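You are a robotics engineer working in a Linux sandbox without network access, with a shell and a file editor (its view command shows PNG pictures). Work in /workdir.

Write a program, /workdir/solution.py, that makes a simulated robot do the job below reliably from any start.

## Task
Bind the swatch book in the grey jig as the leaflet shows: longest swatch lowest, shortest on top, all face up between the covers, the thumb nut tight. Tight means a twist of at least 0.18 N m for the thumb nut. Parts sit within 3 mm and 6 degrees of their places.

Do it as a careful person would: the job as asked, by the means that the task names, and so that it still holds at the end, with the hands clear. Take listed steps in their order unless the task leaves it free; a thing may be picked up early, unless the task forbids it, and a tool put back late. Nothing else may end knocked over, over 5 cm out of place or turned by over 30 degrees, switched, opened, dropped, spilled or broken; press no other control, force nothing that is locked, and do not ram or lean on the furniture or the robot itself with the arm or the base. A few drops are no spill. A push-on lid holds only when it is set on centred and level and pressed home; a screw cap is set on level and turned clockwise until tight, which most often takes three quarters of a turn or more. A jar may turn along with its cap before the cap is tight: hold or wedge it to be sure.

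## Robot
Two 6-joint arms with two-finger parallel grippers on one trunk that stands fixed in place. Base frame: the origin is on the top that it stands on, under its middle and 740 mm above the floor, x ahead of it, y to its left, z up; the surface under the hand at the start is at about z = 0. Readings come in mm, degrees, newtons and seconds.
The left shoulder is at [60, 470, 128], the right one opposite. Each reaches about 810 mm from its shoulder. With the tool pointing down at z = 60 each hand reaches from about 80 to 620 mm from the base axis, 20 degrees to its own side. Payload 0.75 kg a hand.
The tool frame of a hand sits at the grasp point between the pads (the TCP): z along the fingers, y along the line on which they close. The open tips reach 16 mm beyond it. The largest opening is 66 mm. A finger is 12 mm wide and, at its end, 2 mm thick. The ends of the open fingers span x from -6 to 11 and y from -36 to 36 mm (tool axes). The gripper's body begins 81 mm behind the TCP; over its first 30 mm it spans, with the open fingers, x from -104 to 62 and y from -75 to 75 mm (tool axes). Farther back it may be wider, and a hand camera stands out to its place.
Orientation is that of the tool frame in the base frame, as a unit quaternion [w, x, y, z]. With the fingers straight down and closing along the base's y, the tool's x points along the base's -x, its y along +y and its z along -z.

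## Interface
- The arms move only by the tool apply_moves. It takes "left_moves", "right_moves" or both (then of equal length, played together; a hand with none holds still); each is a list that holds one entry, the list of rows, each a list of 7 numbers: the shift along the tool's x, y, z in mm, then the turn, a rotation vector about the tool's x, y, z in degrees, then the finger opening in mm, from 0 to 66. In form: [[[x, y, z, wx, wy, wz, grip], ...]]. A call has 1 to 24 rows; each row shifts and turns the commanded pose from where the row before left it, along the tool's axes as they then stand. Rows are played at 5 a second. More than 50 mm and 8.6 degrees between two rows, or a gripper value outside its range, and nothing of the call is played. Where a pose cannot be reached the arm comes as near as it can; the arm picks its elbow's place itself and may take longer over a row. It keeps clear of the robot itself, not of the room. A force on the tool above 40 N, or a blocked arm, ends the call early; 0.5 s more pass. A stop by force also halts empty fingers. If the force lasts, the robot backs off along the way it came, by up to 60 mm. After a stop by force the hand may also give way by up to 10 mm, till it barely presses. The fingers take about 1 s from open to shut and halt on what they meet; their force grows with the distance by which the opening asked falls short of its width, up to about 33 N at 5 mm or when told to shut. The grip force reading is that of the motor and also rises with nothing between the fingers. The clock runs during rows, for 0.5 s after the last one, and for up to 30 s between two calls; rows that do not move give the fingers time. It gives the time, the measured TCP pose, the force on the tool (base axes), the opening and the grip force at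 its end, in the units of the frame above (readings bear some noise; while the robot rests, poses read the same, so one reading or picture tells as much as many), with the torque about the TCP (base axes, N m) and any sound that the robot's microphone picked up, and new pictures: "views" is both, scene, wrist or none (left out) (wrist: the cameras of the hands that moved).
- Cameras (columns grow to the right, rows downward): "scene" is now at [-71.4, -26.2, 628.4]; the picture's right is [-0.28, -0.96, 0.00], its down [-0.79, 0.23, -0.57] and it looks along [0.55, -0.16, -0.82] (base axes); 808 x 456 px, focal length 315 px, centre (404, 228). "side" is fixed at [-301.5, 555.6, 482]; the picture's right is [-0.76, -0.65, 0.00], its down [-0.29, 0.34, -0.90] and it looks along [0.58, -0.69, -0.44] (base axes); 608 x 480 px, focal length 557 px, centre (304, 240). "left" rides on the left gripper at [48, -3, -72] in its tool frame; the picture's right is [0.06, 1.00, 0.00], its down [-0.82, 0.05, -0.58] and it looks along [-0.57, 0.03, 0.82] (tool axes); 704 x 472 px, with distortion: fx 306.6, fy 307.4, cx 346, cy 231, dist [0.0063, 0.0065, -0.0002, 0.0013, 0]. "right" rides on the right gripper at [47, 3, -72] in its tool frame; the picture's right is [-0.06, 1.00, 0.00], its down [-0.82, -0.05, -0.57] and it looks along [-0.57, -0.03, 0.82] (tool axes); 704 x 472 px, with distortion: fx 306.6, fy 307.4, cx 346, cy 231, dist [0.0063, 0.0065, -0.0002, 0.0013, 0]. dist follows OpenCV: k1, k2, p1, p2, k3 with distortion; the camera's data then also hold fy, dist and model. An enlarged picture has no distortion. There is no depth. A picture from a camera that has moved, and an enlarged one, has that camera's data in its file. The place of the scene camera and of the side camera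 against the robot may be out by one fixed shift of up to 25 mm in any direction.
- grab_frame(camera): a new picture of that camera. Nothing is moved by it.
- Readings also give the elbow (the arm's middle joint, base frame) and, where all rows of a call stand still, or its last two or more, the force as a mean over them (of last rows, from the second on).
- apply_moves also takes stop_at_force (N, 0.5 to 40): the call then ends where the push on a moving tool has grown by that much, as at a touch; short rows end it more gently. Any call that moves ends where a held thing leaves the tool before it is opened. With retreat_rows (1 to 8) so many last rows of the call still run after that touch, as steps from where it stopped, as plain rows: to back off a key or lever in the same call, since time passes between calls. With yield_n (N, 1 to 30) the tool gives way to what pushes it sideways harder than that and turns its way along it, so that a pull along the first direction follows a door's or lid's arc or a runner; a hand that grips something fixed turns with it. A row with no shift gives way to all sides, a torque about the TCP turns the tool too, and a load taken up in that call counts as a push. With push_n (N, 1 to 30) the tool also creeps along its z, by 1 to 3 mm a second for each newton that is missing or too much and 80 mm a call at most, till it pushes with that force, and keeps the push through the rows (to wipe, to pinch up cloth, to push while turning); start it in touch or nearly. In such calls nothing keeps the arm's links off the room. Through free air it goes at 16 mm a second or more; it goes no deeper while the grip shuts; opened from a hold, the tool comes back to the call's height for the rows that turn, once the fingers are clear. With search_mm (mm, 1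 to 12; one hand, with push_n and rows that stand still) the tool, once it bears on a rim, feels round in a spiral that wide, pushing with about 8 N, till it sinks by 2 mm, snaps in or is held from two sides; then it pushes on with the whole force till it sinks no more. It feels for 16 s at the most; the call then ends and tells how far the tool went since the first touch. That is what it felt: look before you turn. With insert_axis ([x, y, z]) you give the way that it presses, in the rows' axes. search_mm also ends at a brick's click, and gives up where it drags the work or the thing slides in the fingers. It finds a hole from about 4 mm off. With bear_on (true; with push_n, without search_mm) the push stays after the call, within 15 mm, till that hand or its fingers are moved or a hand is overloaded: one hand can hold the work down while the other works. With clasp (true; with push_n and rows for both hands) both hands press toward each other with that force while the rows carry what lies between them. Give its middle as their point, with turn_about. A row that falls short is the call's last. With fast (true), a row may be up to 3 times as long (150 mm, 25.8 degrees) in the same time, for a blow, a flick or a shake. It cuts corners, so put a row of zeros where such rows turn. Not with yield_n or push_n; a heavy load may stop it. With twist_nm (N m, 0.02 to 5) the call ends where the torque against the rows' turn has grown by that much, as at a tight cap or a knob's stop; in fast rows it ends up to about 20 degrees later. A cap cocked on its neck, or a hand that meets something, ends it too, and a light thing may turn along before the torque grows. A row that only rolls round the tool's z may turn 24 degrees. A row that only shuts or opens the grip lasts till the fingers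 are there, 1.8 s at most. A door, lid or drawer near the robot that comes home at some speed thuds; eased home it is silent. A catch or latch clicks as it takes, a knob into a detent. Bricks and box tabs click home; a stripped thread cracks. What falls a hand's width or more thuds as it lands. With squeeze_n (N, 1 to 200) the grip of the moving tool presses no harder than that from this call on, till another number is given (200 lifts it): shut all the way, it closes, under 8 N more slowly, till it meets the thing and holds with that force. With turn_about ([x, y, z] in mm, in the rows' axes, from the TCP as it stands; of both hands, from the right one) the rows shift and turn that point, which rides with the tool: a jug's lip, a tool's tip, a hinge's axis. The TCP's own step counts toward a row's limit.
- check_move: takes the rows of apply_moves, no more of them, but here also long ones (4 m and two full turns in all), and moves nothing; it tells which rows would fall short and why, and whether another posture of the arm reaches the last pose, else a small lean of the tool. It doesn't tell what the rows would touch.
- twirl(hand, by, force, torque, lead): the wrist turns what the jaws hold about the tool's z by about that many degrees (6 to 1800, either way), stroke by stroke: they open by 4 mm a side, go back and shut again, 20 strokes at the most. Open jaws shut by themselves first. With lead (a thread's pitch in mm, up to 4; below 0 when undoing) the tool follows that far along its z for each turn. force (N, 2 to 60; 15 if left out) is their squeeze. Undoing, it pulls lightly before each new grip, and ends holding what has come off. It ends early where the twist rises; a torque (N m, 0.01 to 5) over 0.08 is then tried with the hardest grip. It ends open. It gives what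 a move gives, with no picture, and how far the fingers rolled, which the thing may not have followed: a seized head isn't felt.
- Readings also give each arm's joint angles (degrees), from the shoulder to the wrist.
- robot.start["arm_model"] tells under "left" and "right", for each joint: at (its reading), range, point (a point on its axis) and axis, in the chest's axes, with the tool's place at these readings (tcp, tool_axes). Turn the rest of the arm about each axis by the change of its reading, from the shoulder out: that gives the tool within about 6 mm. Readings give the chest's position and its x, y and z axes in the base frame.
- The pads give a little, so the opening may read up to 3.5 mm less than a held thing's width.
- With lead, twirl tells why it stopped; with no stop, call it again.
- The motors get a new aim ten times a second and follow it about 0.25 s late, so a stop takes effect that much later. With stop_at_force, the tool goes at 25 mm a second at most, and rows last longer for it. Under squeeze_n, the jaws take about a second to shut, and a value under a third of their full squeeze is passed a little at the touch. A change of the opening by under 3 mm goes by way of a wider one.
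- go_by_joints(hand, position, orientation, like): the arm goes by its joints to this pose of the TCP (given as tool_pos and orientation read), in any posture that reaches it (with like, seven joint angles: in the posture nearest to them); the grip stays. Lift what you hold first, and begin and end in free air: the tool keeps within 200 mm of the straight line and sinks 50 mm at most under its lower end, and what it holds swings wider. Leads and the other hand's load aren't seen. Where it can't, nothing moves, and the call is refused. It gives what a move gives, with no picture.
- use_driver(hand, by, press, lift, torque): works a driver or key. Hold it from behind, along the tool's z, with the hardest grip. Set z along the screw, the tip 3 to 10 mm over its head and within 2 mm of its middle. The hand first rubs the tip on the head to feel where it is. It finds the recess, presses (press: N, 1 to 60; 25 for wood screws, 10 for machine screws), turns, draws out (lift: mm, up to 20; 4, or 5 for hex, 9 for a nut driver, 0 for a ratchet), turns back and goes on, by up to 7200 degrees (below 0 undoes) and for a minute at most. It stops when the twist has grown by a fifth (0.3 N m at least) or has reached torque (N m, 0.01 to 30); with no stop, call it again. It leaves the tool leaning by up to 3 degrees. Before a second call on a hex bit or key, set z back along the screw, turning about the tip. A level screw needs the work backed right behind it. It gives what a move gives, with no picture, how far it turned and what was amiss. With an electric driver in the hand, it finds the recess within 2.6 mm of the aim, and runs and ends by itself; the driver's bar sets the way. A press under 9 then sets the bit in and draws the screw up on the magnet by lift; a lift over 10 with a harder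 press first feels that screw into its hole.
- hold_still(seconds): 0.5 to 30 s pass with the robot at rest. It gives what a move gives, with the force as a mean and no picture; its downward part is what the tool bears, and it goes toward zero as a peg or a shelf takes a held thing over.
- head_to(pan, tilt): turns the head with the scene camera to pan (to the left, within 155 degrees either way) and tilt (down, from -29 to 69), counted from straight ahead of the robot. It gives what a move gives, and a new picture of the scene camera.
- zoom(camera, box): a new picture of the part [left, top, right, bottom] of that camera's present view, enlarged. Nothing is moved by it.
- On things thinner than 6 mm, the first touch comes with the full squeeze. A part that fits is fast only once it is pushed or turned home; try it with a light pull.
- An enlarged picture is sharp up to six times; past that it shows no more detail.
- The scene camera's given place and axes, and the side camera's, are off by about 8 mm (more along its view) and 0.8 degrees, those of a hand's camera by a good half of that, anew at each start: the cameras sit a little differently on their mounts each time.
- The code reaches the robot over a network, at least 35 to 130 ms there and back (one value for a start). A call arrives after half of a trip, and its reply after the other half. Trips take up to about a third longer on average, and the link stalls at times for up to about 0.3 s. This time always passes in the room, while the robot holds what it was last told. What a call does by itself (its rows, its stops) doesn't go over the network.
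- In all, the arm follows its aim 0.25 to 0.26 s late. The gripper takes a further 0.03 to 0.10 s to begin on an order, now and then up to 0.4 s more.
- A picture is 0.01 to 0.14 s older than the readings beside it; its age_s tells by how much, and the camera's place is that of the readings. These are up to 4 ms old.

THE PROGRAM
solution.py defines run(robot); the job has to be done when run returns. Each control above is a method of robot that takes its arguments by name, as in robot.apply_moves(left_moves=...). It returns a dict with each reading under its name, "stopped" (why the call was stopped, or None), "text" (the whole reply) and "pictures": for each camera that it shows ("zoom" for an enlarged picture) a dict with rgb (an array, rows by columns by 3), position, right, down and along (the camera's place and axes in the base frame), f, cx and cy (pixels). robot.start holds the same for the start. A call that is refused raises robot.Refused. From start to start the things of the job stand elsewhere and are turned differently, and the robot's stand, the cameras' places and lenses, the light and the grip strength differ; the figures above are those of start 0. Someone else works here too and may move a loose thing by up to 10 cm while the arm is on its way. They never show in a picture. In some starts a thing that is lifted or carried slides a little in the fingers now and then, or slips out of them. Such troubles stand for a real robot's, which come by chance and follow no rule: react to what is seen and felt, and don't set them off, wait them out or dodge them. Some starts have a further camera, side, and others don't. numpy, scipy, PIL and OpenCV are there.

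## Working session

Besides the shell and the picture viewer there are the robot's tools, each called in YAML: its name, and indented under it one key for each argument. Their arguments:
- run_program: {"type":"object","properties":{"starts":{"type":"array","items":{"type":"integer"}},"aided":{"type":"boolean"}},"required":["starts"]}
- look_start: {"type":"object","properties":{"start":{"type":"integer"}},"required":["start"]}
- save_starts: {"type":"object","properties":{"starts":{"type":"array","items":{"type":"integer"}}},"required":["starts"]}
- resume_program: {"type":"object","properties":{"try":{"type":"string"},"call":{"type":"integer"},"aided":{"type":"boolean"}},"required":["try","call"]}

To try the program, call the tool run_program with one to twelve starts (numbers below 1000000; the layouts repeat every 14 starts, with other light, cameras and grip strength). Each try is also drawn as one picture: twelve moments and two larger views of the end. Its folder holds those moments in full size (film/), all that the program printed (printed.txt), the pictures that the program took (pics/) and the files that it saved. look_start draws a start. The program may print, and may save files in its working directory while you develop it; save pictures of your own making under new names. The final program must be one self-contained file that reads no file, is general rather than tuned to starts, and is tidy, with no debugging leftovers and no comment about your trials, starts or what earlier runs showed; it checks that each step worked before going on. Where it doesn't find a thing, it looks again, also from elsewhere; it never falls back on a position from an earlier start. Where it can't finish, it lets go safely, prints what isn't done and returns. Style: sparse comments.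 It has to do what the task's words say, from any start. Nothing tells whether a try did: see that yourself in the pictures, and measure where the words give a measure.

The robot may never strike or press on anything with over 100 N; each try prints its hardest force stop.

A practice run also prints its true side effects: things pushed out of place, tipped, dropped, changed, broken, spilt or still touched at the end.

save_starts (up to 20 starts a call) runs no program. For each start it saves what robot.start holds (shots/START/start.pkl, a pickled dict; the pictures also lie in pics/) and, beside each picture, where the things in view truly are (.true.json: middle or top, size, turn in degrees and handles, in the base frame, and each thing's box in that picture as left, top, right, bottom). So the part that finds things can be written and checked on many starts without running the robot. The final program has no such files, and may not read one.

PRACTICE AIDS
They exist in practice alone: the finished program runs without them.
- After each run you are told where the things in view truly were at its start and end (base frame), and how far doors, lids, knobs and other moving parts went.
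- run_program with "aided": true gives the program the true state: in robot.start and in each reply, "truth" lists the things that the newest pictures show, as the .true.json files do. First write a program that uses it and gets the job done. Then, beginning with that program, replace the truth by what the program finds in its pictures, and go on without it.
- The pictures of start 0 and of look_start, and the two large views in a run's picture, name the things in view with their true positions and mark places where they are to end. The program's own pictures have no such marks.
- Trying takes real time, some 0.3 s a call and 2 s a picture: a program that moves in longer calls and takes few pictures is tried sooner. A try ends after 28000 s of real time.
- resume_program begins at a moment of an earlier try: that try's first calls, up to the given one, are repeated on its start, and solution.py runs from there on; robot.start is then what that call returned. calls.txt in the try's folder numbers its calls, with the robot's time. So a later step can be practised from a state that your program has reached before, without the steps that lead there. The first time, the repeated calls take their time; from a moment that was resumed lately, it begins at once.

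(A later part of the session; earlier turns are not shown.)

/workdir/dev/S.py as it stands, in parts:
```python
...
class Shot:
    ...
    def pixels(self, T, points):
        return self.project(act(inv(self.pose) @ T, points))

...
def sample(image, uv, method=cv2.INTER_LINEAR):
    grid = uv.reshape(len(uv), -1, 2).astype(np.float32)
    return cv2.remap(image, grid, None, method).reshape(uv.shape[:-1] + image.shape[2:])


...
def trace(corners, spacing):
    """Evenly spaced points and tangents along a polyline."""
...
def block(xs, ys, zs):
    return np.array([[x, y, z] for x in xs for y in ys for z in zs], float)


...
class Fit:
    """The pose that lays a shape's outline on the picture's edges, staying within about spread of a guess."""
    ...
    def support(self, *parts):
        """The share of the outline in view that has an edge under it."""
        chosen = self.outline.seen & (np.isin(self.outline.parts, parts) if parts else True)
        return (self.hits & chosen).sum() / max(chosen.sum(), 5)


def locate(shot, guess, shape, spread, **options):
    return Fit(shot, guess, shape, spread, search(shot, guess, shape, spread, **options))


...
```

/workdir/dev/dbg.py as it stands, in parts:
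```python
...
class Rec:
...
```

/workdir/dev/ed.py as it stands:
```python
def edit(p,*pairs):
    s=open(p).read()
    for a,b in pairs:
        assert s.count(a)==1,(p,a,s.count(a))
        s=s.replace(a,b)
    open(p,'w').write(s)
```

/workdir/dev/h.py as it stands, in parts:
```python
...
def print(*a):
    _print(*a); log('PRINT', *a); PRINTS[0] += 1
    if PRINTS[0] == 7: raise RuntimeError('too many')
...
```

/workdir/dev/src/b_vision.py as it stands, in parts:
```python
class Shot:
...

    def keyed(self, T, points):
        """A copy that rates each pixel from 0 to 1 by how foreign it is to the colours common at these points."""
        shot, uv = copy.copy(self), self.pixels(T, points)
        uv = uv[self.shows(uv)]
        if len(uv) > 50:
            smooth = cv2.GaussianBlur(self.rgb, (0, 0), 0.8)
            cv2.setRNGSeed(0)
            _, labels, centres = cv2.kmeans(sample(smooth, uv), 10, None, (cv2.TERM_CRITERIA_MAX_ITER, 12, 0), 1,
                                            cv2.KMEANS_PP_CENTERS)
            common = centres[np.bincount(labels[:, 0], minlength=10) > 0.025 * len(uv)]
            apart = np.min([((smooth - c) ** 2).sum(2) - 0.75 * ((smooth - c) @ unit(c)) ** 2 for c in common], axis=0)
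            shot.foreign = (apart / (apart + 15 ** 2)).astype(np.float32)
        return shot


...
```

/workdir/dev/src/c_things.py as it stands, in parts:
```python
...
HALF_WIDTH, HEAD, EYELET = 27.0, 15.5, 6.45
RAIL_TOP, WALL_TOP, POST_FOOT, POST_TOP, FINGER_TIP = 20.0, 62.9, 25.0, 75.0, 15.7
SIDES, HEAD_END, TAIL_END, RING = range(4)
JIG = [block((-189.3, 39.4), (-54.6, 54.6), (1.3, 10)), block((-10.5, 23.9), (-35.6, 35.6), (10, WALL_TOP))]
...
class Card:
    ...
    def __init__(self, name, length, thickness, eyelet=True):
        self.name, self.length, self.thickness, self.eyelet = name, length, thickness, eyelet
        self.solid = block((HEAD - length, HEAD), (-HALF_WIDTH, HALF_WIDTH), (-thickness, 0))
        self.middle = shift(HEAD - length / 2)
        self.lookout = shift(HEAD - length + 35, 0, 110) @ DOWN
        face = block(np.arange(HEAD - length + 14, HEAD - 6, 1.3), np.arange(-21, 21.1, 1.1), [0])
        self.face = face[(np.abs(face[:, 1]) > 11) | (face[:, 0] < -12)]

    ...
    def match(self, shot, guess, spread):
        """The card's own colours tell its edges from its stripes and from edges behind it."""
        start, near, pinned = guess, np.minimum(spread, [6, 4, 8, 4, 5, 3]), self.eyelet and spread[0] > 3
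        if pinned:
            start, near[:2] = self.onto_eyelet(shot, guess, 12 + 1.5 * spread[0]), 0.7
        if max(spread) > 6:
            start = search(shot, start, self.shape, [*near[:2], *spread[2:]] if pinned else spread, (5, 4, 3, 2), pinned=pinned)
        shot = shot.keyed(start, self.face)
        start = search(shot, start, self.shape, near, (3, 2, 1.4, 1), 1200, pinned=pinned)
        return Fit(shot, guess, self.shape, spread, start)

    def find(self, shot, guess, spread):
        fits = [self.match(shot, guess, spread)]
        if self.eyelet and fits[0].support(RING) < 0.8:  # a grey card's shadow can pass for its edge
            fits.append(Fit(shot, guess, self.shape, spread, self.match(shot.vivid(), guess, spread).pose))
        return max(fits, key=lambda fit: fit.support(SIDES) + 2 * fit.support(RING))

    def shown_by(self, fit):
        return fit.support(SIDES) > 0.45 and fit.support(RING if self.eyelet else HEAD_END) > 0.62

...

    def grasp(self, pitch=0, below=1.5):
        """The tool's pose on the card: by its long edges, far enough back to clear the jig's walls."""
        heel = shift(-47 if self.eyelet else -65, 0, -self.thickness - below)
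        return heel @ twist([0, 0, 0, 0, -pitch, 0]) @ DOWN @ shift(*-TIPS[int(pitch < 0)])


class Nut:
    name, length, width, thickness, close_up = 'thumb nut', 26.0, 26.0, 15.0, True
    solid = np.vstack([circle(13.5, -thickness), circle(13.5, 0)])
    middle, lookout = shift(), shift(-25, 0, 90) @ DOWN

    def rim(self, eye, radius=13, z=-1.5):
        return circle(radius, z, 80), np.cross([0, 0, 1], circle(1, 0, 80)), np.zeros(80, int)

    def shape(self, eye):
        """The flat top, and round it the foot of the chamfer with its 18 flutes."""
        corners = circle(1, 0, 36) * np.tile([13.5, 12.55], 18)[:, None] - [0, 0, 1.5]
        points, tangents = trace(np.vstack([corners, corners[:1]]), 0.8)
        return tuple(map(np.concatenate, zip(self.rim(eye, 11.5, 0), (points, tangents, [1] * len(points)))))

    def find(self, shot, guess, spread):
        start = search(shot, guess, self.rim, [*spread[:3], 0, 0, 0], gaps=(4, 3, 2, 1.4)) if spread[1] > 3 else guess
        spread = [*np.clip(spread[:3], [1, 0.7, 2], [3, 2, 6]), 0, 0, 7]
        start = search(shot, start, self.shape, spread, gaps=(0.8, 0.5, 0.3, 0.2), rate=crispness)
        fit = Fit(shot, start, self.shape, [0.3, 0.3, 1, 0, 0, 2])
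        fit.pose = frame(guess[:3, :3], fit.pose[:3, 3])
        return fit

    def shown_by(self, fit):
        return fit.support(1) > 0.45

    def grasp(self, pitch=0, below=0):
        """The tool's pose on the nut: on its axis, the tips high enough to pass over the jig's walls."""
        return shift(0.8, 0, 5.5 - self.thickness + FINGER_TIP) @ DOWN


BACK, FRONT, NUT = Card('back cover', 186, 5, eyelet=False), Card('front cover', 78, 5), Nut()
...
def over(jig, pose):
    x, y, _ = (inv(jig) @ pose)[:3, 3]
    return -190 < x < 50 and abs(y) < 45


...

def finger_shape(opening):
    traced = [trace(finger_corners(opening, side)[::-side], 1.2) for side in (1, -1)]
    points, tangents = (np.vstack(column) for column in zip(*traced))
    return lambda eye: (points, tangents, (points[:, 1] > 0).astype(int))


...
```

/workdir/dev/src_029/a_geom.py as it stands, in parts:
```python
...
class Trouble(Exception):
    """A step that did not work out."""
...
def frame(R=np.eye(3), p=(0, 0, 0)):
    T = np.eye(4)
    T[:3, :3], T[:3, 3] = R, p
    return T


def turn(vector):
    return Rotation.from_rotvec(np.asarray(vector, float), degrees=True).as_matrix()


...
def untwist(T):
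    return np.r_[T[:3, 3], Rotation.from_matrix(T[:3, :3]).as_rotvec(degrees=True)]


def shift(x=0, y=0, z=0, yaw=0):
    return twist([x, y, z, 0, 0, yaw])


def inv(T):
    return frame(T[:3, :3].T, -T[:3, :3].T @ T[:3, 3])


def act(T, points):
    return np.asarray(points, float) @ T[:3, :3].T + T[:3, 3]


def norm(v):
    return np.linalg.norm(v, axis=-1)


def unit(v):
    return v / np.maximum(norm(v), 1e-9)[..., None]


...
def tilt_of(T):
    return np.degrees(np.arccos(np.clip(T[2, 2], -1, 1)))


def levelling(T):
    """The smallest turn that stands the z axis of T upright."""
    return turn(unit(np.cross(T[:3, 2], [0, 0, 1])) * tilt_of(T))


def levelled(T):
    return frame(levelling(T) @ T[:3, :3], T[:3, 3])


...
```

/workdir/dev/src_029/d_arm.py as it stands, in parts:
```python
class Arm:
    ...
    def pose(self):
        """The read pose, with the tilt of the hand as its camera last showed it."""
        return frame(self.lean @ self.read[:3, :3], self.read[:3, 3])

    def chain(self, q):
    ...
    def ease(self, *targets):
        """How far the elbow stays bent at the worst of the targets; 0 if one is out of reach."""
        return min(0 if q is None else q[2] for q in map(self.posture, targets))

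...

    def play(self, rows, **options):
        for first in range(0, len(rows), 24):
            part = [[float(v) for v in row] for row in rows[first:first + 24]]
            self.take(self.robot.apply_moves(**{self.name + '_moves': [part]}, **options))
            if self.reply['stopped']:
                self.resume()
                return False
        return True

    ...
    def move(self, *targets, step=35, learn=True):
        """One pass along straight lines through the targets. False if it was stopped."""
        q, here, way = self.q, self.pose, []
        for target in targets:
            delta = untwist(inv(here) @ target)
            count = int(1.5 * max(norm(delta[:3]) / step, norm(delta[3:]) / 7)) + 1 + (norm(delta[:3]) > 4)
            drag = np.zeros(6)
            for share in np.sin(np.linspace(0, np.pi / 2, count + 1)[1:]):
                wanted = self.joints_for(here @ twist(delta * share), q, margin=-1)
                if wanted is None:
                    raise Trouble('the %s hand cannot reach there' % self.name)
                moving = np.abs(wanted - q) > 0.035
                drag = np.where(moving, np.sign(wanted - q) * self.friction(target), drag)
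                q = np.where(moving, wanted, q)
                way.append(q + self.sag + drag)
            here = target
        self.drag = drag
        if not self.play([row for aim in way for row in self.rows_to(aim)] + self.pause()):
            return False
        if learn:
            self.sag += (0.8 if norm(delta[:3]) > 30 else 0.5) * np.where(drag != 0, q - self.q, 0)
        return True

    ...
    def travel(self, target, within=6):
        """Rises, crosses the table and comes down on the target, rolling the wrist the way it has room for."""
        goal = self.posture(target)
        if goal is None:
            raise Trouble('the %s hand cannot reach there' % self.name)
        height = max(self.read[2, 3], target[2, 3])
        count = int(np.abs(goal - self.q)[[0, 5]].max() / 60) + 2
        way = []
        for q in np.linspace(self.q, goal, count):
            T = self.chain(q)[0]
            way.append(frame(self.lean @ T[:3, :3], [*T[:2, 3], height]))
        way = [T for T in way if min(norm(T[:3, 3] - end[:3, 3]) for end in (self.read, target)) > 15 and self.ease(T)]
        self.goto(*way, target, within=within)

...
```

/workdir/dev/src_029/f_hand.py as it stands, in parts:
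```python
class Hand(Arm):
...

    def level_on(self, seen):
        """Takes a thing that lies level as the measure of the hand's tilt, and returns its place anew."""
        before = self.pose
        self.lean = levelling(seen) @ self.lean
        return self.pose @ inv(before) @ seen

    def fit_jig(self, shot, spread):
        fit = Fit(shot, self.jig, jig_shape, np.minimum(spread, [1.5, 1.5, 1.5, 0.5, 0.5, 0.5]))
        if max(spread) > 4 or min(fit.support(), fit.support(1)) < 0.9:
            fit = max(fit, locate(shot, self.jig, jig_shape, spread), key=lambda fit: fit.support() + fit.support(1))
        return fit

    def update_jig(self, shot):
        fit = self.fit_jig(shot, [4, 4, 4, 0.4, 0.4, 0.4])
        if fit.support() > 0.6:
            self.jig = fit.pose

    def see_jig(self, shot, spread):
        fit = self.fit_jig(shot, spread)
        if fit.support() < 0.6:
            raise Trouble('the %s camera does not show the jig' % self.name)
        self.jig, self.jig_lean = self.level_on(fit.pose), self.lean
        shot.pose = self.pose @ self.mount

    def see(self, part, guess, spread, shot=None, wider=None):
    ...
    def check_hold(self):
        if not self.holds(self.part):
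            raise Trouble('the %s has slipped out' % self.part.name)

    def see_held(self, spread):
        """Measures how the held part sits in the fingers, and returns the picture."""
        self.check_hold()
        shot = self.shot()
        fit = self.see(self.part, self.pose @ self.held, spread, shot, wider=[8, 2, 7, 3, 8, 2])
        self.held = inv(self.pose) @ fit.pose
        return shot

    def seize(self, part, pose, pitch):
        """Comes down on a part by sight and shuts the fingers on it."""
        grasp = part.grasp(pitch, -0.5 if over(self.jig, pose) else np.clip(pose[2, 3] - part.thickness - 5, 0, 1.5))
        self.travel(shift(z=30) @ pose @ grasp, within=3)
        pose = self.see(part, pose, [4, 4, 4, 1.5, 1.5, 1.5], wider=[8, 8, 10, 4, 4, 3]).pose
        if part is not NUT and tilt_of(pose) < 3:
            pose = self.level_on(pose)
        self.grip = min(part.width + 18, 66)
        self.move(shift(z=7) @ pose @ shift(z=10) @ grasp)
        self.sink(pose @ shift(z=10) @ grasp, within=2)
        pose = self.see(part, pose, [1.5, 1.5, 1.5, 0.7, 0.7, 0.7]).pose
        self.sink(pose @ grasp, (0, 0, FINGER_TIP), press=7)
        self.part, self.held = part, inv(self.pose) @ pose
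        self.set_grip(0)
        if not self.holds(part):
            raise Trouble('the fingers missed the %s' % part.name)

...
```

View /workdir/pics/m.png

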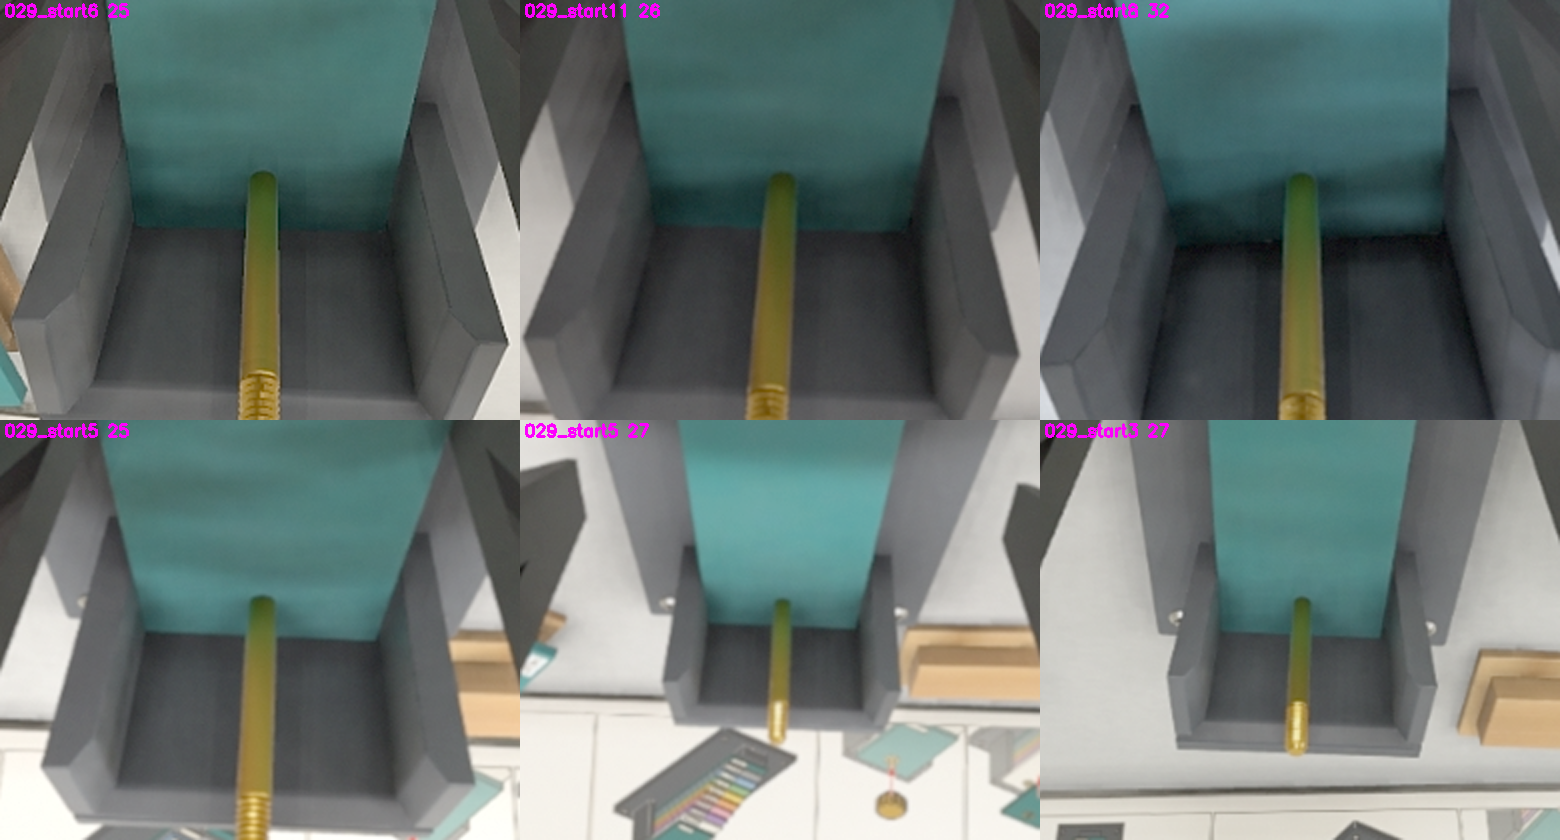

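```bash
cd /workdir/dev; grep -B14 -A12 "IN JIG \[-15.4" ../runs/029_start10/log.txt | cut -c1-200 | sed 's/  */ /g'; python3 - <<'E'
from ed import edit
edit('src/c_things.py',
('''        self.solid = block((HEAD - length, HEAD), (-HALF_WIDTH, HALF_WIDTH), (-thickness, 0))
''','''        self.mark, self.heel = (RING, -47) if eyelet else (HEAD_END, -65)
        self.slides = [slide for slide in (0, 25, 45, -30) if self.heel + slide > HEAD - length + 10]
        self.solid = block((HEAD - length, HEAD), (-HALF_WIDTH, HALF_WIDTH), (-thickness, 0))
'''),
('HEAD - length + 35, 0, 110','HEAD - length + 22, 0, 110'),
('''        if self.eyelet and fits[0].support(RING) < 0.8:  # a grey card's shadow can pass for its edge
''','''        if fits[0].support(self.mark) < 0.8:  # a shadow can pass for the card's edge
'''),
('2 * fit.support(RING))','2 * fit.support(self.mark))'),
('fit.support(RING if self.eyelet else HEAD_END) > 0.62','fit.support(self.mark) > 0.62'),
('''    def grasp(self, pitch=0, below=1.5):
        """The tool's pose on the card: by its long edges, far enough back to clear the jig's walls."""
        heel = shift(-47 if self.eyelet else -65, 0, -self.thickness - below)
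''','''    def grasp(self, pitch=0, slide=0, below=1.5):
        """The tool's pose on the card: by its long edges and, unless slid along, just behind the jig's walls."""
        heel = shift(self.heel + slide, 0, -self.thickness - below)
'''),
('''    name, length, width, thickness, close_up = 'thumb nut', 26.0, 26.0, 15.0, True
''','''    name, length, width, thickness, close_up, slides = 'thumb nut', 26.0, 26.0, 15.0, True, [0]
'''),
('def grasp(self, pitch=0, below=0):','def grasp(self, pitch=0, slide=0, below=0):'),
('''def finger_shape(opening):''','''def fouls(jig, tool):
    """Whether the open hand at this pose would touch the jig's walls."""
    edge = [[7.9, 36.5, FINGER_TIP], [14.1, 48.7, -14], [22, 67, -48], [62, 75, -81], [62, 0, -81], [68, 0, -55]]
    points = trace(edge, 4)[0]
    points = act(inv(jig) @ tool, np.vstack([points, points * [1, -1, 1]]))
    return np.all((points > JIG[1].min(0) - 4) & (points < JIG[1].max(0) + 4), axis=1).any()


def finger_shape(opening):'''))
edit('src/d_arm.py',
('''        if learn:
''','''        if learn and np.abs(q - self.q).max() < 3:
'''),
('''        way = [T for T in way if min(norm(T[:3, 3] - end[:3, 3]) for end in (self.read, target)) > 15 and self.ease(T)]
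''','''        way = [T for T in way if min(norm(untwist(inv(end) @ T)) for end in (self.pose, target)) > 15 and self.ease(T)]
'''),
('''    def play(self, rows, **options):
''','''    def meets_itself(self, target):
        """Whether the robot's own body keeps the hand from a target, or would from one a little nearer."""
        target = shift(*10 * unit(self.points[0, :2] - target[:2, 3])) @ frame(self.lean.T @ target[:3, :3], target[:3, 3])
        marks = self.chain(self.aim)[0], shift(z=120) @ target, target
        rows = [[*map(float, untwist(inv(a) @ b)), 66] for a, b in zip(marks, marks[1:])]
        return "robot's body" in self.robot.check_move(**{self.name + '_moves': [rows]})['text']

    def play(self, rows, **options):
'''))
edit('src/f_hand.py',
('''    def level_on(self, seen):
        """Takes a thing that lies level as the measure of the hand's tilt, and returns its place anew."""
        before = self.pose
        self.lean = levelling(seen) @ self.lean
        return self.pose @ inv(before) @ seen

    def fit_jig(self, shot, spread):
        fit = Fit(shot, self.jig, jig_shape, np.minimum(spread, [1.5, 1.5, 1.5, 0.5, 0.5, 0.5]))
        if max(spread) > 4 or min(fit.support(), fit.support(1)) < 0.9:
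            fit = max(fit, locate(shot, self.jig, jig_shape, spread), key=lambda fit: fit.support() + fit.support(1))
        return fit

    def update_jig(self, shot):
        fit = self.fit_jig(shot, [4, 4, 4, 0.4, 0.4, 0.4])
        if fit.support() > 0.6:
            self.jig = fit.pose

    def see_jig(self, shot, spread):
        fit = self.fit_jig(shot, spread)
        if fit.support() < 0.6:
            raise Trouble('the %s camera does not show the jig' % self.name)
        self.jig, self.jig_lean = self.level_on(fit.pose), self.lean
        shot.pose = self.pose @ self.mount
''','''    def align(self, seen, known):
        """Takes a thing whose turn is known as the measure of the hand's own, and returns its place anew."""
        before = self.pose
        self.lean = known[:3, :3] @ seen[:3, :3].T @ self.lean
        return self.pose @ inv(before) @ seen

    def see_jig(self, spread):
        """Measures the jig from where the hand is, and returns the picture."""
        shot = self.shot()
        fit = Fit(shot, self.jig, jig_shape, np.minimum(spread, [1.5, 1.5, 1.5, 0.5, 0.5, 0.5]))
        if max(spread) > 4 or min(fit.support(), fit.support(1)) < 0.9:
            fit = max(fit, locate(shot, self.jig, jig_shape, spread), key=lambda fit: fit.support() + fit.support(1))
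        if fit.support() < 0.6:
            raise Trouble('the %s camera does not show the jig' % self.name)
        self.jig, self.jig_lean = self.align(fit.pose, self.jig), self.lean
        shot.pose = self.pose @ self.mount
        return shot
'''),
('''        """Measures how the held part sits in the fingers, and returns the picture."""
        self.check_hold()
        shot = self.shot()
        fit = self.see(self.part, self.pose @ self.held, spread, shot, wider=[8, 2, 7, 3, 8, 2])
        self.held = inv(self.pose) @ fit.pose
        return shot
''','''        """Measures how the held part sits in the fingers, and returns how far it has shifted in them."""
        self.check_hold()
        before, fit = self.held, self.see(self.part, self.pose @ self.held, spread, wider=[8, 2, 7, 3, 8, 2])
        self.held = inv(self.pose) @ fit.pose
        return norm((self.held - before)[:3, 3])
'''),
('''    def seize(self, part, pose, pitch):
        """Comes down on a part by sight and shuts the fingers on it."""
        grasp = part.grasp(pitch, -0.5 if over(self.jig, pose) else np.clip(pose[2, 3] - part.thickness - 5, 0, 1.5))
''','''    def seize(self, part, pose, pitch, slide=0):
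        """Comes down on a part by sight and shuts the fingers on it."""
        below = -0.5 if over(self.jig, pose) else np.clip(pose[2, 3] - part.thickness - 5, 0, 1.5)
        grasp = part.grasp(pitch, slide, below)
'''),
('pose = self.level_on(pose)','pose = self.align(pose, levelled(pose))'))
edit('src/a_geom.py',
('''def levelling(T):
    """The smallest turn that stands the z axis of T upright."""
    return turn(unit(np.cross(T[:3, 2], [0, 0, 1])) * tilt_of(T))


def levelled(T):
    return frame(levelling(T) @ T[:3, :3], T[:3, 3])
''','''def levelled(T):
    return frame(turn(unit(np.cross(T[:3, 2], [0, 0, 1])) * tilt_of(T)) @ T[:3, :3], T[:3, 3])
'''))
E
```

```text
 #23 update_jig/fit_jig jig_shape [374.7 -53. -1.8 0. 0. 0.4] d [-0.3 0.1 -0.6 0. 0. -0. ] sup [0.0, 0.9]
 #24 hover/see_held back cover [370.7 -54.3 95.4 -0. -0. 0.3] d [ 0.3 0. -0.1 -0.1 0. 0.1] sup [1.0, 0.89, 0.0]
 sink put_in/hover True -1.5,-1.2,13.3 -0.1,-0.3,7.4 -0.3,2.9,-1.7 -0.7,2.6,-1.8 0.3,-0.8,-1.5 -0.3,1.8,-1.8 rot [0.8 0.2 0.3] F [-2.1, 5.9, -1.8] elbow 46
 sink add/put_in True -0.3,1.8,23.3 0.3,-0.9,15.8 0.5,0.2,12.8 -0.3,1.2,3.5 -0.0,1.3,2.2 0.3,0.6,1.4 -0.0,0.2,-0.8 rot [ 0.3 0.1 -0. ] F [0.9, -1.5, 1.3] elbow 50
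 #25 put_in/see_held back cover [372.2 -52.6 55.8 0.4 -0.1 0.3] d [-0. 0. 0.1 0.1 -0.1 -0. ] sup [0.99, 0.89, 0.0]
lower ['left'] call 52 t 105
 sink settle/lower False -1.0,0.4,30.6 -0.8,-0.6,24.7 1.0,-0.0,16.1 -0.9,0.6,6.3 -0.7,0.6,4.8 0.3,0.0,3.3 0.9,-0.4,1.4 1.0,-0.1,1.1 1.0,-0.0,1.1 1.0,-0.0,1.1 1.0,-0.1,1.1 rot [-0.1 -0.4 0.1] F [-0
 #26 lower/see_held back cover [373.8 -53.2 24.2 0.1 1.1 0.5] d [-0.1 -0. -1.4 0.1 1.5 -0. ] sup [1.0, 0.89, 0.0]
 mv lower/nudge miss [-1.6 -0.1 0.8] F [-4.4, 7.3, 0.5] w 53.0 part [ 2.4 -0.3 26.6 0.3 1.3 0. ]
inspect ['left', 'back cover'] call 65 t 118
 #27 see_jig/fit_jig jig_shape [374.8 -53.4 -1.2 -0.1 -0. 0.3] d [ 0.1 -0.4 0.7 -0.2 -0. -0.1] sup [1.0, 0.92]
 #28 settle/inspect back cover [372.4 -53.4 23.4 0.5 0.5 0.7] d [-2.4 -0.2 -0.3 0.5 0.5 0.3] sup [0.98, 0.17]
 #29 settle/inspect back cover [359.3 -53.7 24.2 2.3 0.2 0.6] d [-15.4 -0.5 0.4 2.3 0.2 0.3] sup [1.0, 0.89]
 #30 inspect/see_post tip_shape [377.1 -53.1 73.7 0. -0. 0.3] d [ 2.4 0.1 0. 0. -0. -0. ] sup [0.78]
 IN JIG [-15.4 -0.5 25.4 2.3 0.2 0.3] want z 25.0 post [0. 0.]
seize ['left', 'back cover'] call 69 t 123
 #31 settle/seize back cover [361. -53.5 24. 1.6 0.1 0.6] d [ 1.6 0.2 -0.2 -0.6 -0.1 -0. ] sup [1.0, 0.67, 0.0]
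 sink settle/seize True -2.6,-0.8,6.4 0.5,0.1,5.5 -0.5,-0.4,3.8 -0.8,-0.2,1.4 0.6,0.4,-1.1 rot [-0. -0.7 -0. ] F [0.6, -2.3, 1.3] elbow 53
 #32 settle/seize back cover [361.6 -54.3 24.6 -0.5 -0. 0.5] d [ 0.5 0.3 0.6 -0.5 -0. -0.1] sup [1.0, 0.61, 0.0]
 sink settle/seize True 0.2,-0.2,8.2 0.9,-0.4,6.4 -0.4,0.6,0.1 rot [ 0.8 -0.3 0.2] F [0.0, -0.4, 0.6] elbow 53
 STOPPED apply_moves stopped in row 6 (left hand): the held thing left the tool; the commanded pose is now the measured one
 mv rise/goto miss [ 0.1 -0.9 3.4] F [-1.1, 6.7, -2.3] w 0.0 part [-12.9 -2. 106.9 -0.7 -0.2 0.3]
PRINT Trying again: the left hand met something: stopped in row 6 (left hand): the held thing left the tool; the commanded pose is now the measured one
recover [] call 81 t 138
inspect ['left', 'back cover'] call 82 t 140
 #33 see_jig/fit_jig jig_shape [374.9 -55.5 -1.1 -1.5 -0.1 0.4] d [ 0.2 -2.4 0.1 -1.5 -0.1 0. ] sup [0.84, 0.98]
 #34 see_jig/fit_jig jig_shape [375. -55.5 -1.1 -1.5 -0.1 0.4] d [ 0.2 -2.4 0.1 -1.5 -0.1 0. ] sup [1.0, 0.98]
```

```bash
cd /workdir/dev; python3 - <<'E'
from ed import edit
edit('src/b_vision.py',
('def keyed(self, T, points):','def keyed(self, T, points, shades=(1,)):'),
('''            common = centres[np.bincount(labels[:, 0], minlength=10) > 0.025 * len(uv)]
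''','''            common = centres[np.bincount(labels[:, 0], minlength=10) > 0.025 * len(uv)]
            common = [*common, *(shade * min(common, key=norm) for shade in shades[1:])]
'''))
edit('src/c_things.py',
('''        shot = shot.keyed(start, self.face)
        start''','''        shot = shot.keyed(start, self.face, (1,) if self.eyelet else (1, 0.75, 0.55))
        start'''))
E
python3 build.py; cat > t36.py <<'E'
from dbg import *
from multiprocessing import Pool
def work(run):
    r=Rec(run); out=[]; last=None
    for i,(tag,what,k,m,guess,spread,pose) in enumerate(r.fits):
        if what=='back cover' and k!=last and 'find_' not in tag and tag.split('/')[0] in ('lower','settle'):
            last=k; sh=r.shot(i)
            f0=BACK.match(sh,guess,spread); f=BACK.find(sh,guess,spread)
            out.append((run,i,tag,'%.2f %.2f | %.2f %.2f'%(f0.support(0),f0.support(1),f.support(0),f.support(1)),untwist(inv(guess)@f.pose).round(1),untwist(inv(pose)@f.pose)[:3].round(1)))
    return out
runs=[os.path.basename(d) for d in sorted(glob.glob('/workdir/runs/02[89]*'))]
res=sum(Pool(2).map(work,runs),[])
for r in res: print(*r)
E
OMP_NUM_THREADS=1 python3 t36.py | sed 's/  */ /g'
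```

```text
028_start0 24 lower/see_held 0.91 0.89 | 0.91 0.89 [-1. -0.3 0.1 1.3 -0.1 -0.1] [-0. -0. 0.]
028_start0 26 settle/inspect 0.99 0.89 | 0.99 0.89 [ 1. 0.2 0.7 0. -0.3 -0.2] [-0. 0. 0.]
028_start1 23 lower/see_held 0.93 0.89 | 0.93 0.89 [-0.5 -0. 0.4 -0.1 -0.1 0. ] [ 0. 0. -0.]
028_start1 25 settle/inspect 0.97 0.89 | 0.97 0.89 [ 0.9 -0.9 0.8 0. -0.5 0.1] [-0.1 -0. 0.1]
028_start2 24 lower/see_held 1.00 0.89 | 1.00 0.89 [ -1.4 -0.5 13.3 0.4 -13.8 -0.7] [ 0. 0. -0.]
028_start2 25 lower/see_held 0.99 0.83 | 0.99 0.83 [ -0.9 -0.3 15. 2.5 -15.2 0.2] [ 0.8 -0.4 0.1]
028_start2 26 lower/see_held 0.96 0.89 | 0.96 0.89 [ -2.3 -0.3 13.6 1.6 -14.5 0.2] [-1.5 -0.2 0. ]
028_start2 27 lower/see_held 0.96 0.89 | 0.96 0.89 [ -2.5 -0.4 13.9 2.2 -14.6 0.2] [11. -0.3 0.2]
028_start2 29 settle/inspect 0.21 0.22 | 0.90 0.39 [-0.4 0.2 -3.1 -0.1 -3. 7.9] [-1.2 1.2 -6.8]
028_start2 31 settle/inspect 0.88 0.33 | 0.88 0.33 [ 1.2 0.5 -2.4 0.1 -3.2 8. ] [-0.9 0.2 -0.2]
028_start2 33 settle/inspect 0.66 0.06 | 0.97 0.11 [ 0.9 0.3 -3. 0.2 -1.5 7.4] [0.1 0. 0. ]
028_start2 35 settle/inspect 0.91 0.28 | 0.91 0.28 [ 1.6 0.5 -2.3 0.6 -3.2 8. ] [0.9 0.2 0.7]
028_start2 37 settle/inspect 0.41 0.17 | 0.88 0.22 [ 0.2 0.3 -3. -0.1 -3.1 7.9] [-0.5 -0.1 -1.1]
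028_start2 39 settle/inspect 0.91 0.17 | 0.90 0.22 [ 1. 0.4 -2.8 0.2 -3.3 8. ] [ 0.1 0. -0.1]
028_start2 41 settle/inspect 0.18 0.17 | 0.91 0.28 [ 0.3 0.4 -2.6 0.3 -3.1 8. ] [ 0. 1.2 -7. ]
028_start2 43 settle/inspect 0.66 0.06 | 0.93 0.11 [ 0.9 0.5 -2.5 0.2 -3.2 8. ] [0.5 0.2 0.6]
028_start2 45 settle/inspect 0.59 0.11 | 0.91 0.22 [ 0.8 0.4 -2.7 0.3 -3.1 8. ] [-0.5 0.2 0.3]
028_start7 22 lower/see_held 0.99 0.89 | 0.99 0.89 [ 0.1 0.1 0.1 -0.1 -0. 0. ] [-0. -0. 0.]
028_start7 24 settle/inspect 1.00 0.89 | 1.00 0.89 [ 0.8 -0.8 1.1 0.1 -0.1 0.4] [-0.1 -0. 0.1]
028_start9 22 lower/see_held 0.82 0.83 | 0.82 0.83 [-0.4 0. 0.4 0.1 0. 0.1] [-0. -0. 0.]
028_start9 24 settle/inspect 0.96 0.89 | 0.96 0.89 [ 0.9 -0.4 0.9 0. -0.4 0. ] [-0.1 -0. 0.1]
029_start10 26 lower/see_held 1.00 0.89 | 1.00 0.89 [-0.1 -0. -1.5 0.1 1.5 -0. ] [ 0. -0. -0.]
029_start10 28 settle/inspect 0.96 0.89 | 0.96 0.89 [ 1.6 -0.2 0.7 0.2 -0. 0.3] [4. 0. 1.]
029_start10 31 settle/seize 1.00 0.44 | 1.00 0.72 [ 1.6 0.2 -0.2 -0.7 -0.1 -0. ] [-0. 0. 0.]
029_start10 32 settle/seize 1.00 0.67 | 1.00 0.72 [ 0.4 0.3 0.6 -0.3 -0. -0.1] [-0.2 -0. -0. ]
029_start10 35 settle/inspect 0.97 0.89 | 0.97 0.89 [ 0.9 0.8 0.4 -0.1 0.1 -0. ] [-0. -0. 0.]
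029_start11 26 lower/see_held 0.82 0.17 | 0.82 0.17 [-0.3 0. 0.4 -0.2 -0.2 0. ] [-0. 0. -0.]
029_start11 27 lower/see_held 0.92 0.17 | 0.95 0.22 [-18.1 0. 0.3 -0.1 -0.2 0. ] [ 0. -0. -0.]
029_start11 29 settle/inspect 0.97 0.89 | 0.97 0.89 [-0.5 -0.8 1. 0.1 -0.4 0.4] [ 0. 0. -0.]
029_start12 50 lower/see_held 0.84 0.89 | 0.84 0.89 [-0.1 0.7 -1. 0.2 1.4 0.7] [ 0. -0. -0.]
029_start12 51 lower/see_held 0.91 0.56 | 0.91 0.56 [-0.2 0.1 1.1 -0.1 -1.1 0.1] [-0. -0. 0.]
029_start12 53 settle/inspect 0.97 0.89 | 0.97 0.89 [ 0.5 -0.9 0.9 0.1 -0.5 0.5] [-0.2 -0. 0.2]
029_start13 26 lower/see_held 0.97 0.89 | 0.97 0.89 [-0.3 0. -1.1 -0. 1.3 0. ] [ 0. -0. -0.]
029_start13 28 settle/inspect 0.93 0.89 | 0.93 0.89 [ 1.2 1.1 1.1 -0. -0. -0.2] [-0. -0. 0.]
029_start2 34 lower/see_held 0.90 0.89 | 0.90 0.89 [-0.2 -0.9 -0.2 -0.1 -0.2 -0.9] [-0. 0. 0.]
029_start2 35 lower/see_held 0.97 0.89 | 0.97 0.89 [ 0. -0.4 4.4 0.9 -4.3 -0.3] [ 0. -0. -0.]
029_start2 37 settle/inspect 1.00 0.89 | 1.00 0.89 [ 1.3 -0.1 0.4 -0.1 -0.4 -0.6] [-0. -0. 0.]
029_start3 25 lower/see_held 0.97 0.83 | 0.97 0.83 [-0.3 0. -0.6 -0.2 0.8 0. ] [-0. -0. 0.]
029_start3 27 settle/inspect 0.95 0.89 | 0.95 0.89 [ 0.8 -0.9 1. 0.1 -0.6 -0. ] [-0.1 -0. 0. ]
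029_start4 25 lower/see_held 0.96 0.89 | 0.96 0.89 [ 0.1 -0. -1.4 0. 1.3 -0. ] [-0. -0. 0.]
029_start4 27 settle/inspect 1.00 0.89 | 1.00 0.89 [ 0.5 0.4 -0.3 0.1 0.4 -0.8] [-0. 0. 0.]
029_start4 29 settle/seize 1.00 0.89 | 1.00 0.89 [-0.6 -2.1 0.6 -0.4 0.1 -0. ] [-0. 0. 0.]
029_start4 30 settle/seize 1.00 0.89 | 1.00 0.89 [ 0.5 0.3 0.5 -0.1 -0.1 0.2] [ 0. -0. 0.]
029_start4 31 lower/see_held 0.99 0.89 | 0.99 0.89 [-0.3 0.2 0.1 0.2 0.6 0.1] [ 0. -0. -0.]
029_start4 33 settle/inspect 0.98 0.89 | 0.98 0.89 [ 1.6 0.9 0.2 -0. 0.1 -0. ] [-0. 0. 0.]
029_start5 25 lower/see_held 0.97 0.89 | 0.97 0.89 [-0.3 -0. -0.9 0. 0.9 -0.1] [ 0. 0. -0.]
029_start5 27 settle/inspect 0.98 0.89 | 0.98 0.89 [ 1. -0.9 1.2 -0.1 -0.2 0.3] [ 0. -0. -0.]
029_start6 25 lower/see_held 0.90 0.06 | 0.90 0.06 [-0.4 -0.1 0.8 0.2 -0.6 -0. ] [-0. -0. 0.]
029_start6 26 lower/see_held 0.92 0.06 | 0.96 0.11 [-18.6 -0.1 0.6 0.1 -0.6 -0. ] [-0. -0. -0.]
029_start6 28 settle/inspect 0.98 0.89 | 0.98 0.89 [ 0.2 -0.6 0.4 0.1 -0.3 1.7] [-0.2 -0. 0.1]
029_start6 30 settle/seize 0.96 0.56 | 0.96 0.56 [-1.3 2.8 -0.1 0. -0.1 -0.2] [ 0. 0. -0.]
029_start6 31 settle/seize 0.99 0.67 | 0.99 0.67 [-0.1 -0.6 0. 0.1 0.2 -0.3] [-0. -0. 0.]
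029_start6 32 lower/see_held 0.93 0.78 | 0.93 0.78 [ 0. -0.4 0.4 -0.2 -0.2 0.1] [-0. 0. 0.]
029_start6 34 settle/inspect 1.00 0.89 | 1.00 0.89 [ 1. -0.9 0.7 -0.2 -0.5 0.3] [-0.5 -0.1 0.3]
029_start7 25 lower/see_held 1.00 0.89 | 1.00 0.89 [-0.1 0. -0.4 -0. 0.5 0.1] [-0.1 -0. 0. ]
029_start7 27 settle/inspect 0.98 0.89 | 0.98 0.89 [1.4 0.1 0.7 0.1 0.1 0.4] [-0.2 -0. 0.1]
029_start8 32 lower/see_held 0.84 0.33 | 0.86 0.33 [-0.2 1.1 -3.8 0.7 4.2 1. ] [ 0. -0. -0.]
029_start8 33 lower/see_held 0.95 0.11 | 0.97 0.22 [-17.6 0.9 -2.6 -0.4 4.1 1.1] [ 0.8 -0.9 -0. ]
029_start8 35 settle/inspect 0.98 0.89 | 0.98 0.89 [-0.6 -0.6 0.9 -0. -0.4 1.3] [-0. 0. -0.]
029_start9 27 lower/see_held 0.90 0.83 | 0.90 0.83 [-0.4 -0.1 -0.2 0.1 0.5 -0. ] [-0. 0. -0.]
029_start9 29 settle/inspect 0.99 0.89 | 0.99 0.89 [ 0.5 -0.8 1.1 0. -0.5 0.4] [-0. -0. -0.]
```

```bash
cd /workdir/dev; diff -rq src src_029; grep -n "level_on\|update_jig\|see_jig\|stand_off\|STAND_OFF\|levelling\|fit_jig" src/*.py; cat > t37.py <<'E'
from dbg import *
r=Rec('029_start6'); 
for i in (25,):
    tag,what,k,m,guess,spread,pose=r.fits[i]; sh=r.shot(i)
    for y in (-20,-12,12,20):
        uv=sh.pixels(pose,[[x,y,0] for x in np.arange(8,22,1.5)])
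        print(y,sample(sh.rgb,uv).round().astype(int).tolist())
E
python3 t37.py
```

```text
Files src/a_geom.py and src_029/a_geom.py differ
Files src/b_vision.py and src_029/b_vision.py differ
Files src/c_things.py and src_029/c_things.py differ
Files src/d_arm.py and src_029/d_arm.py differ
Files src/f_hand.py and src_029/f_hand.py differ
src/f_hand.py:59:    def see_jig(self, spread):
src/g_job.py:4:    STAND_OFF, CRUISE = 46, 105
src/g_job.py:53:            hand.see_jig(hand.shot(), [20, 20, 10, 2.5, 2.5, 3])
src/g_job.py:58:                hand.travel(self.stand_off(hand, CARDS[1]), within=3)
src/g_job.py:59:                hand.see_jig(hand.shot(), [6, 6, 6, 1, 1, 1])
src/g_job.py:120:        return hand.level_on(fit.pose) if tilt_of(fit.pose) < 4 else fit.pose
src/g_job.py:141:    def stand_off(self, hand, part):
src/g_job.py:142:        return hand.jig @ shift(-self.STAND_OFF, 0, POST_TOP + part.thickness) @ part.grasp(hand.pitch)
src/g_job.py:173:        if hand.miss(self.carrying(hand, -self.STAND_OFF, 0, POST_TOP)) > 60:
src/g_job.py:174:            hand.travel(self.carrying(hand, -self.STAND_OFF, 0, POST_TOP + 16))
src/g_job.py:177:            hand.goto(self.carrying(hand, -self.STAND_OFF, 0, POST_TOP))
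src/g_job.py:179:            if hand.miss(self.carrying(hand, -self.STAND_OFF, 0, POST_TOP)) < 3.5:
src/g_job.py:182:        hand.update_jig(shot)
src/g_job.py:186:        hand.goto(*(self.carrying(hand, along, y, POST_TOP + 18) for along in (-self.STAND_OFF, x)), within=4)
src/g_job.py:202:            hand.goto(shift(z=15) @ hand.pose, self.carrying(hand, -self.STAND_OFF, 0, POST_TOP + 14), within=6)
src/g_job.py:223:        hand.travel(self.stand_off(hand, card), within=2.5)
src/g_job.py:225:        hand.see_jig(shot, [3, 3, 3, 0.5, 0.5, 0.5])
src/g_job.py:261:        hand.see_jig(shot, [4, 4, 4, 1, 1, 1])
src/g_job.py:275:        hand.update_jig(hand.shot())
-20 [[10, 26, 25], [9, 23, 22], [8, 22, 21], [7, 21, 21], [5, 19, 18], [10, 18, 17], [15, 16, 16], [15, 17, 17], [17, 20, 20], [19, 21, 21]]
-12 [[11, 27, 25], [9, 22, 22], [7, 21, 20], [7, 21, 19], [8, 22, 21], [11, 16, 17], [15, 16, 16], [15, 17, 17], [18, 20, 20], [19, 21, 21]]
12 [[13, 28, 26], [10, 25, 22], [10, 24, 22], [8, 21, 20], [6, 17, 18], [9, 14, 14], [15, 16, 17], [15, 16, 16], [15, 15, 16], [14, 16, 16]]
20 [[12, 26, 24], [11, 24, 22], [11, 22, 21], [9, 20, 19], [8, 18, 18], [10, 14, 15], [12, 14, 14], [14, 16, 15], [14, 15, 15], [15, 17, 17]]
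```

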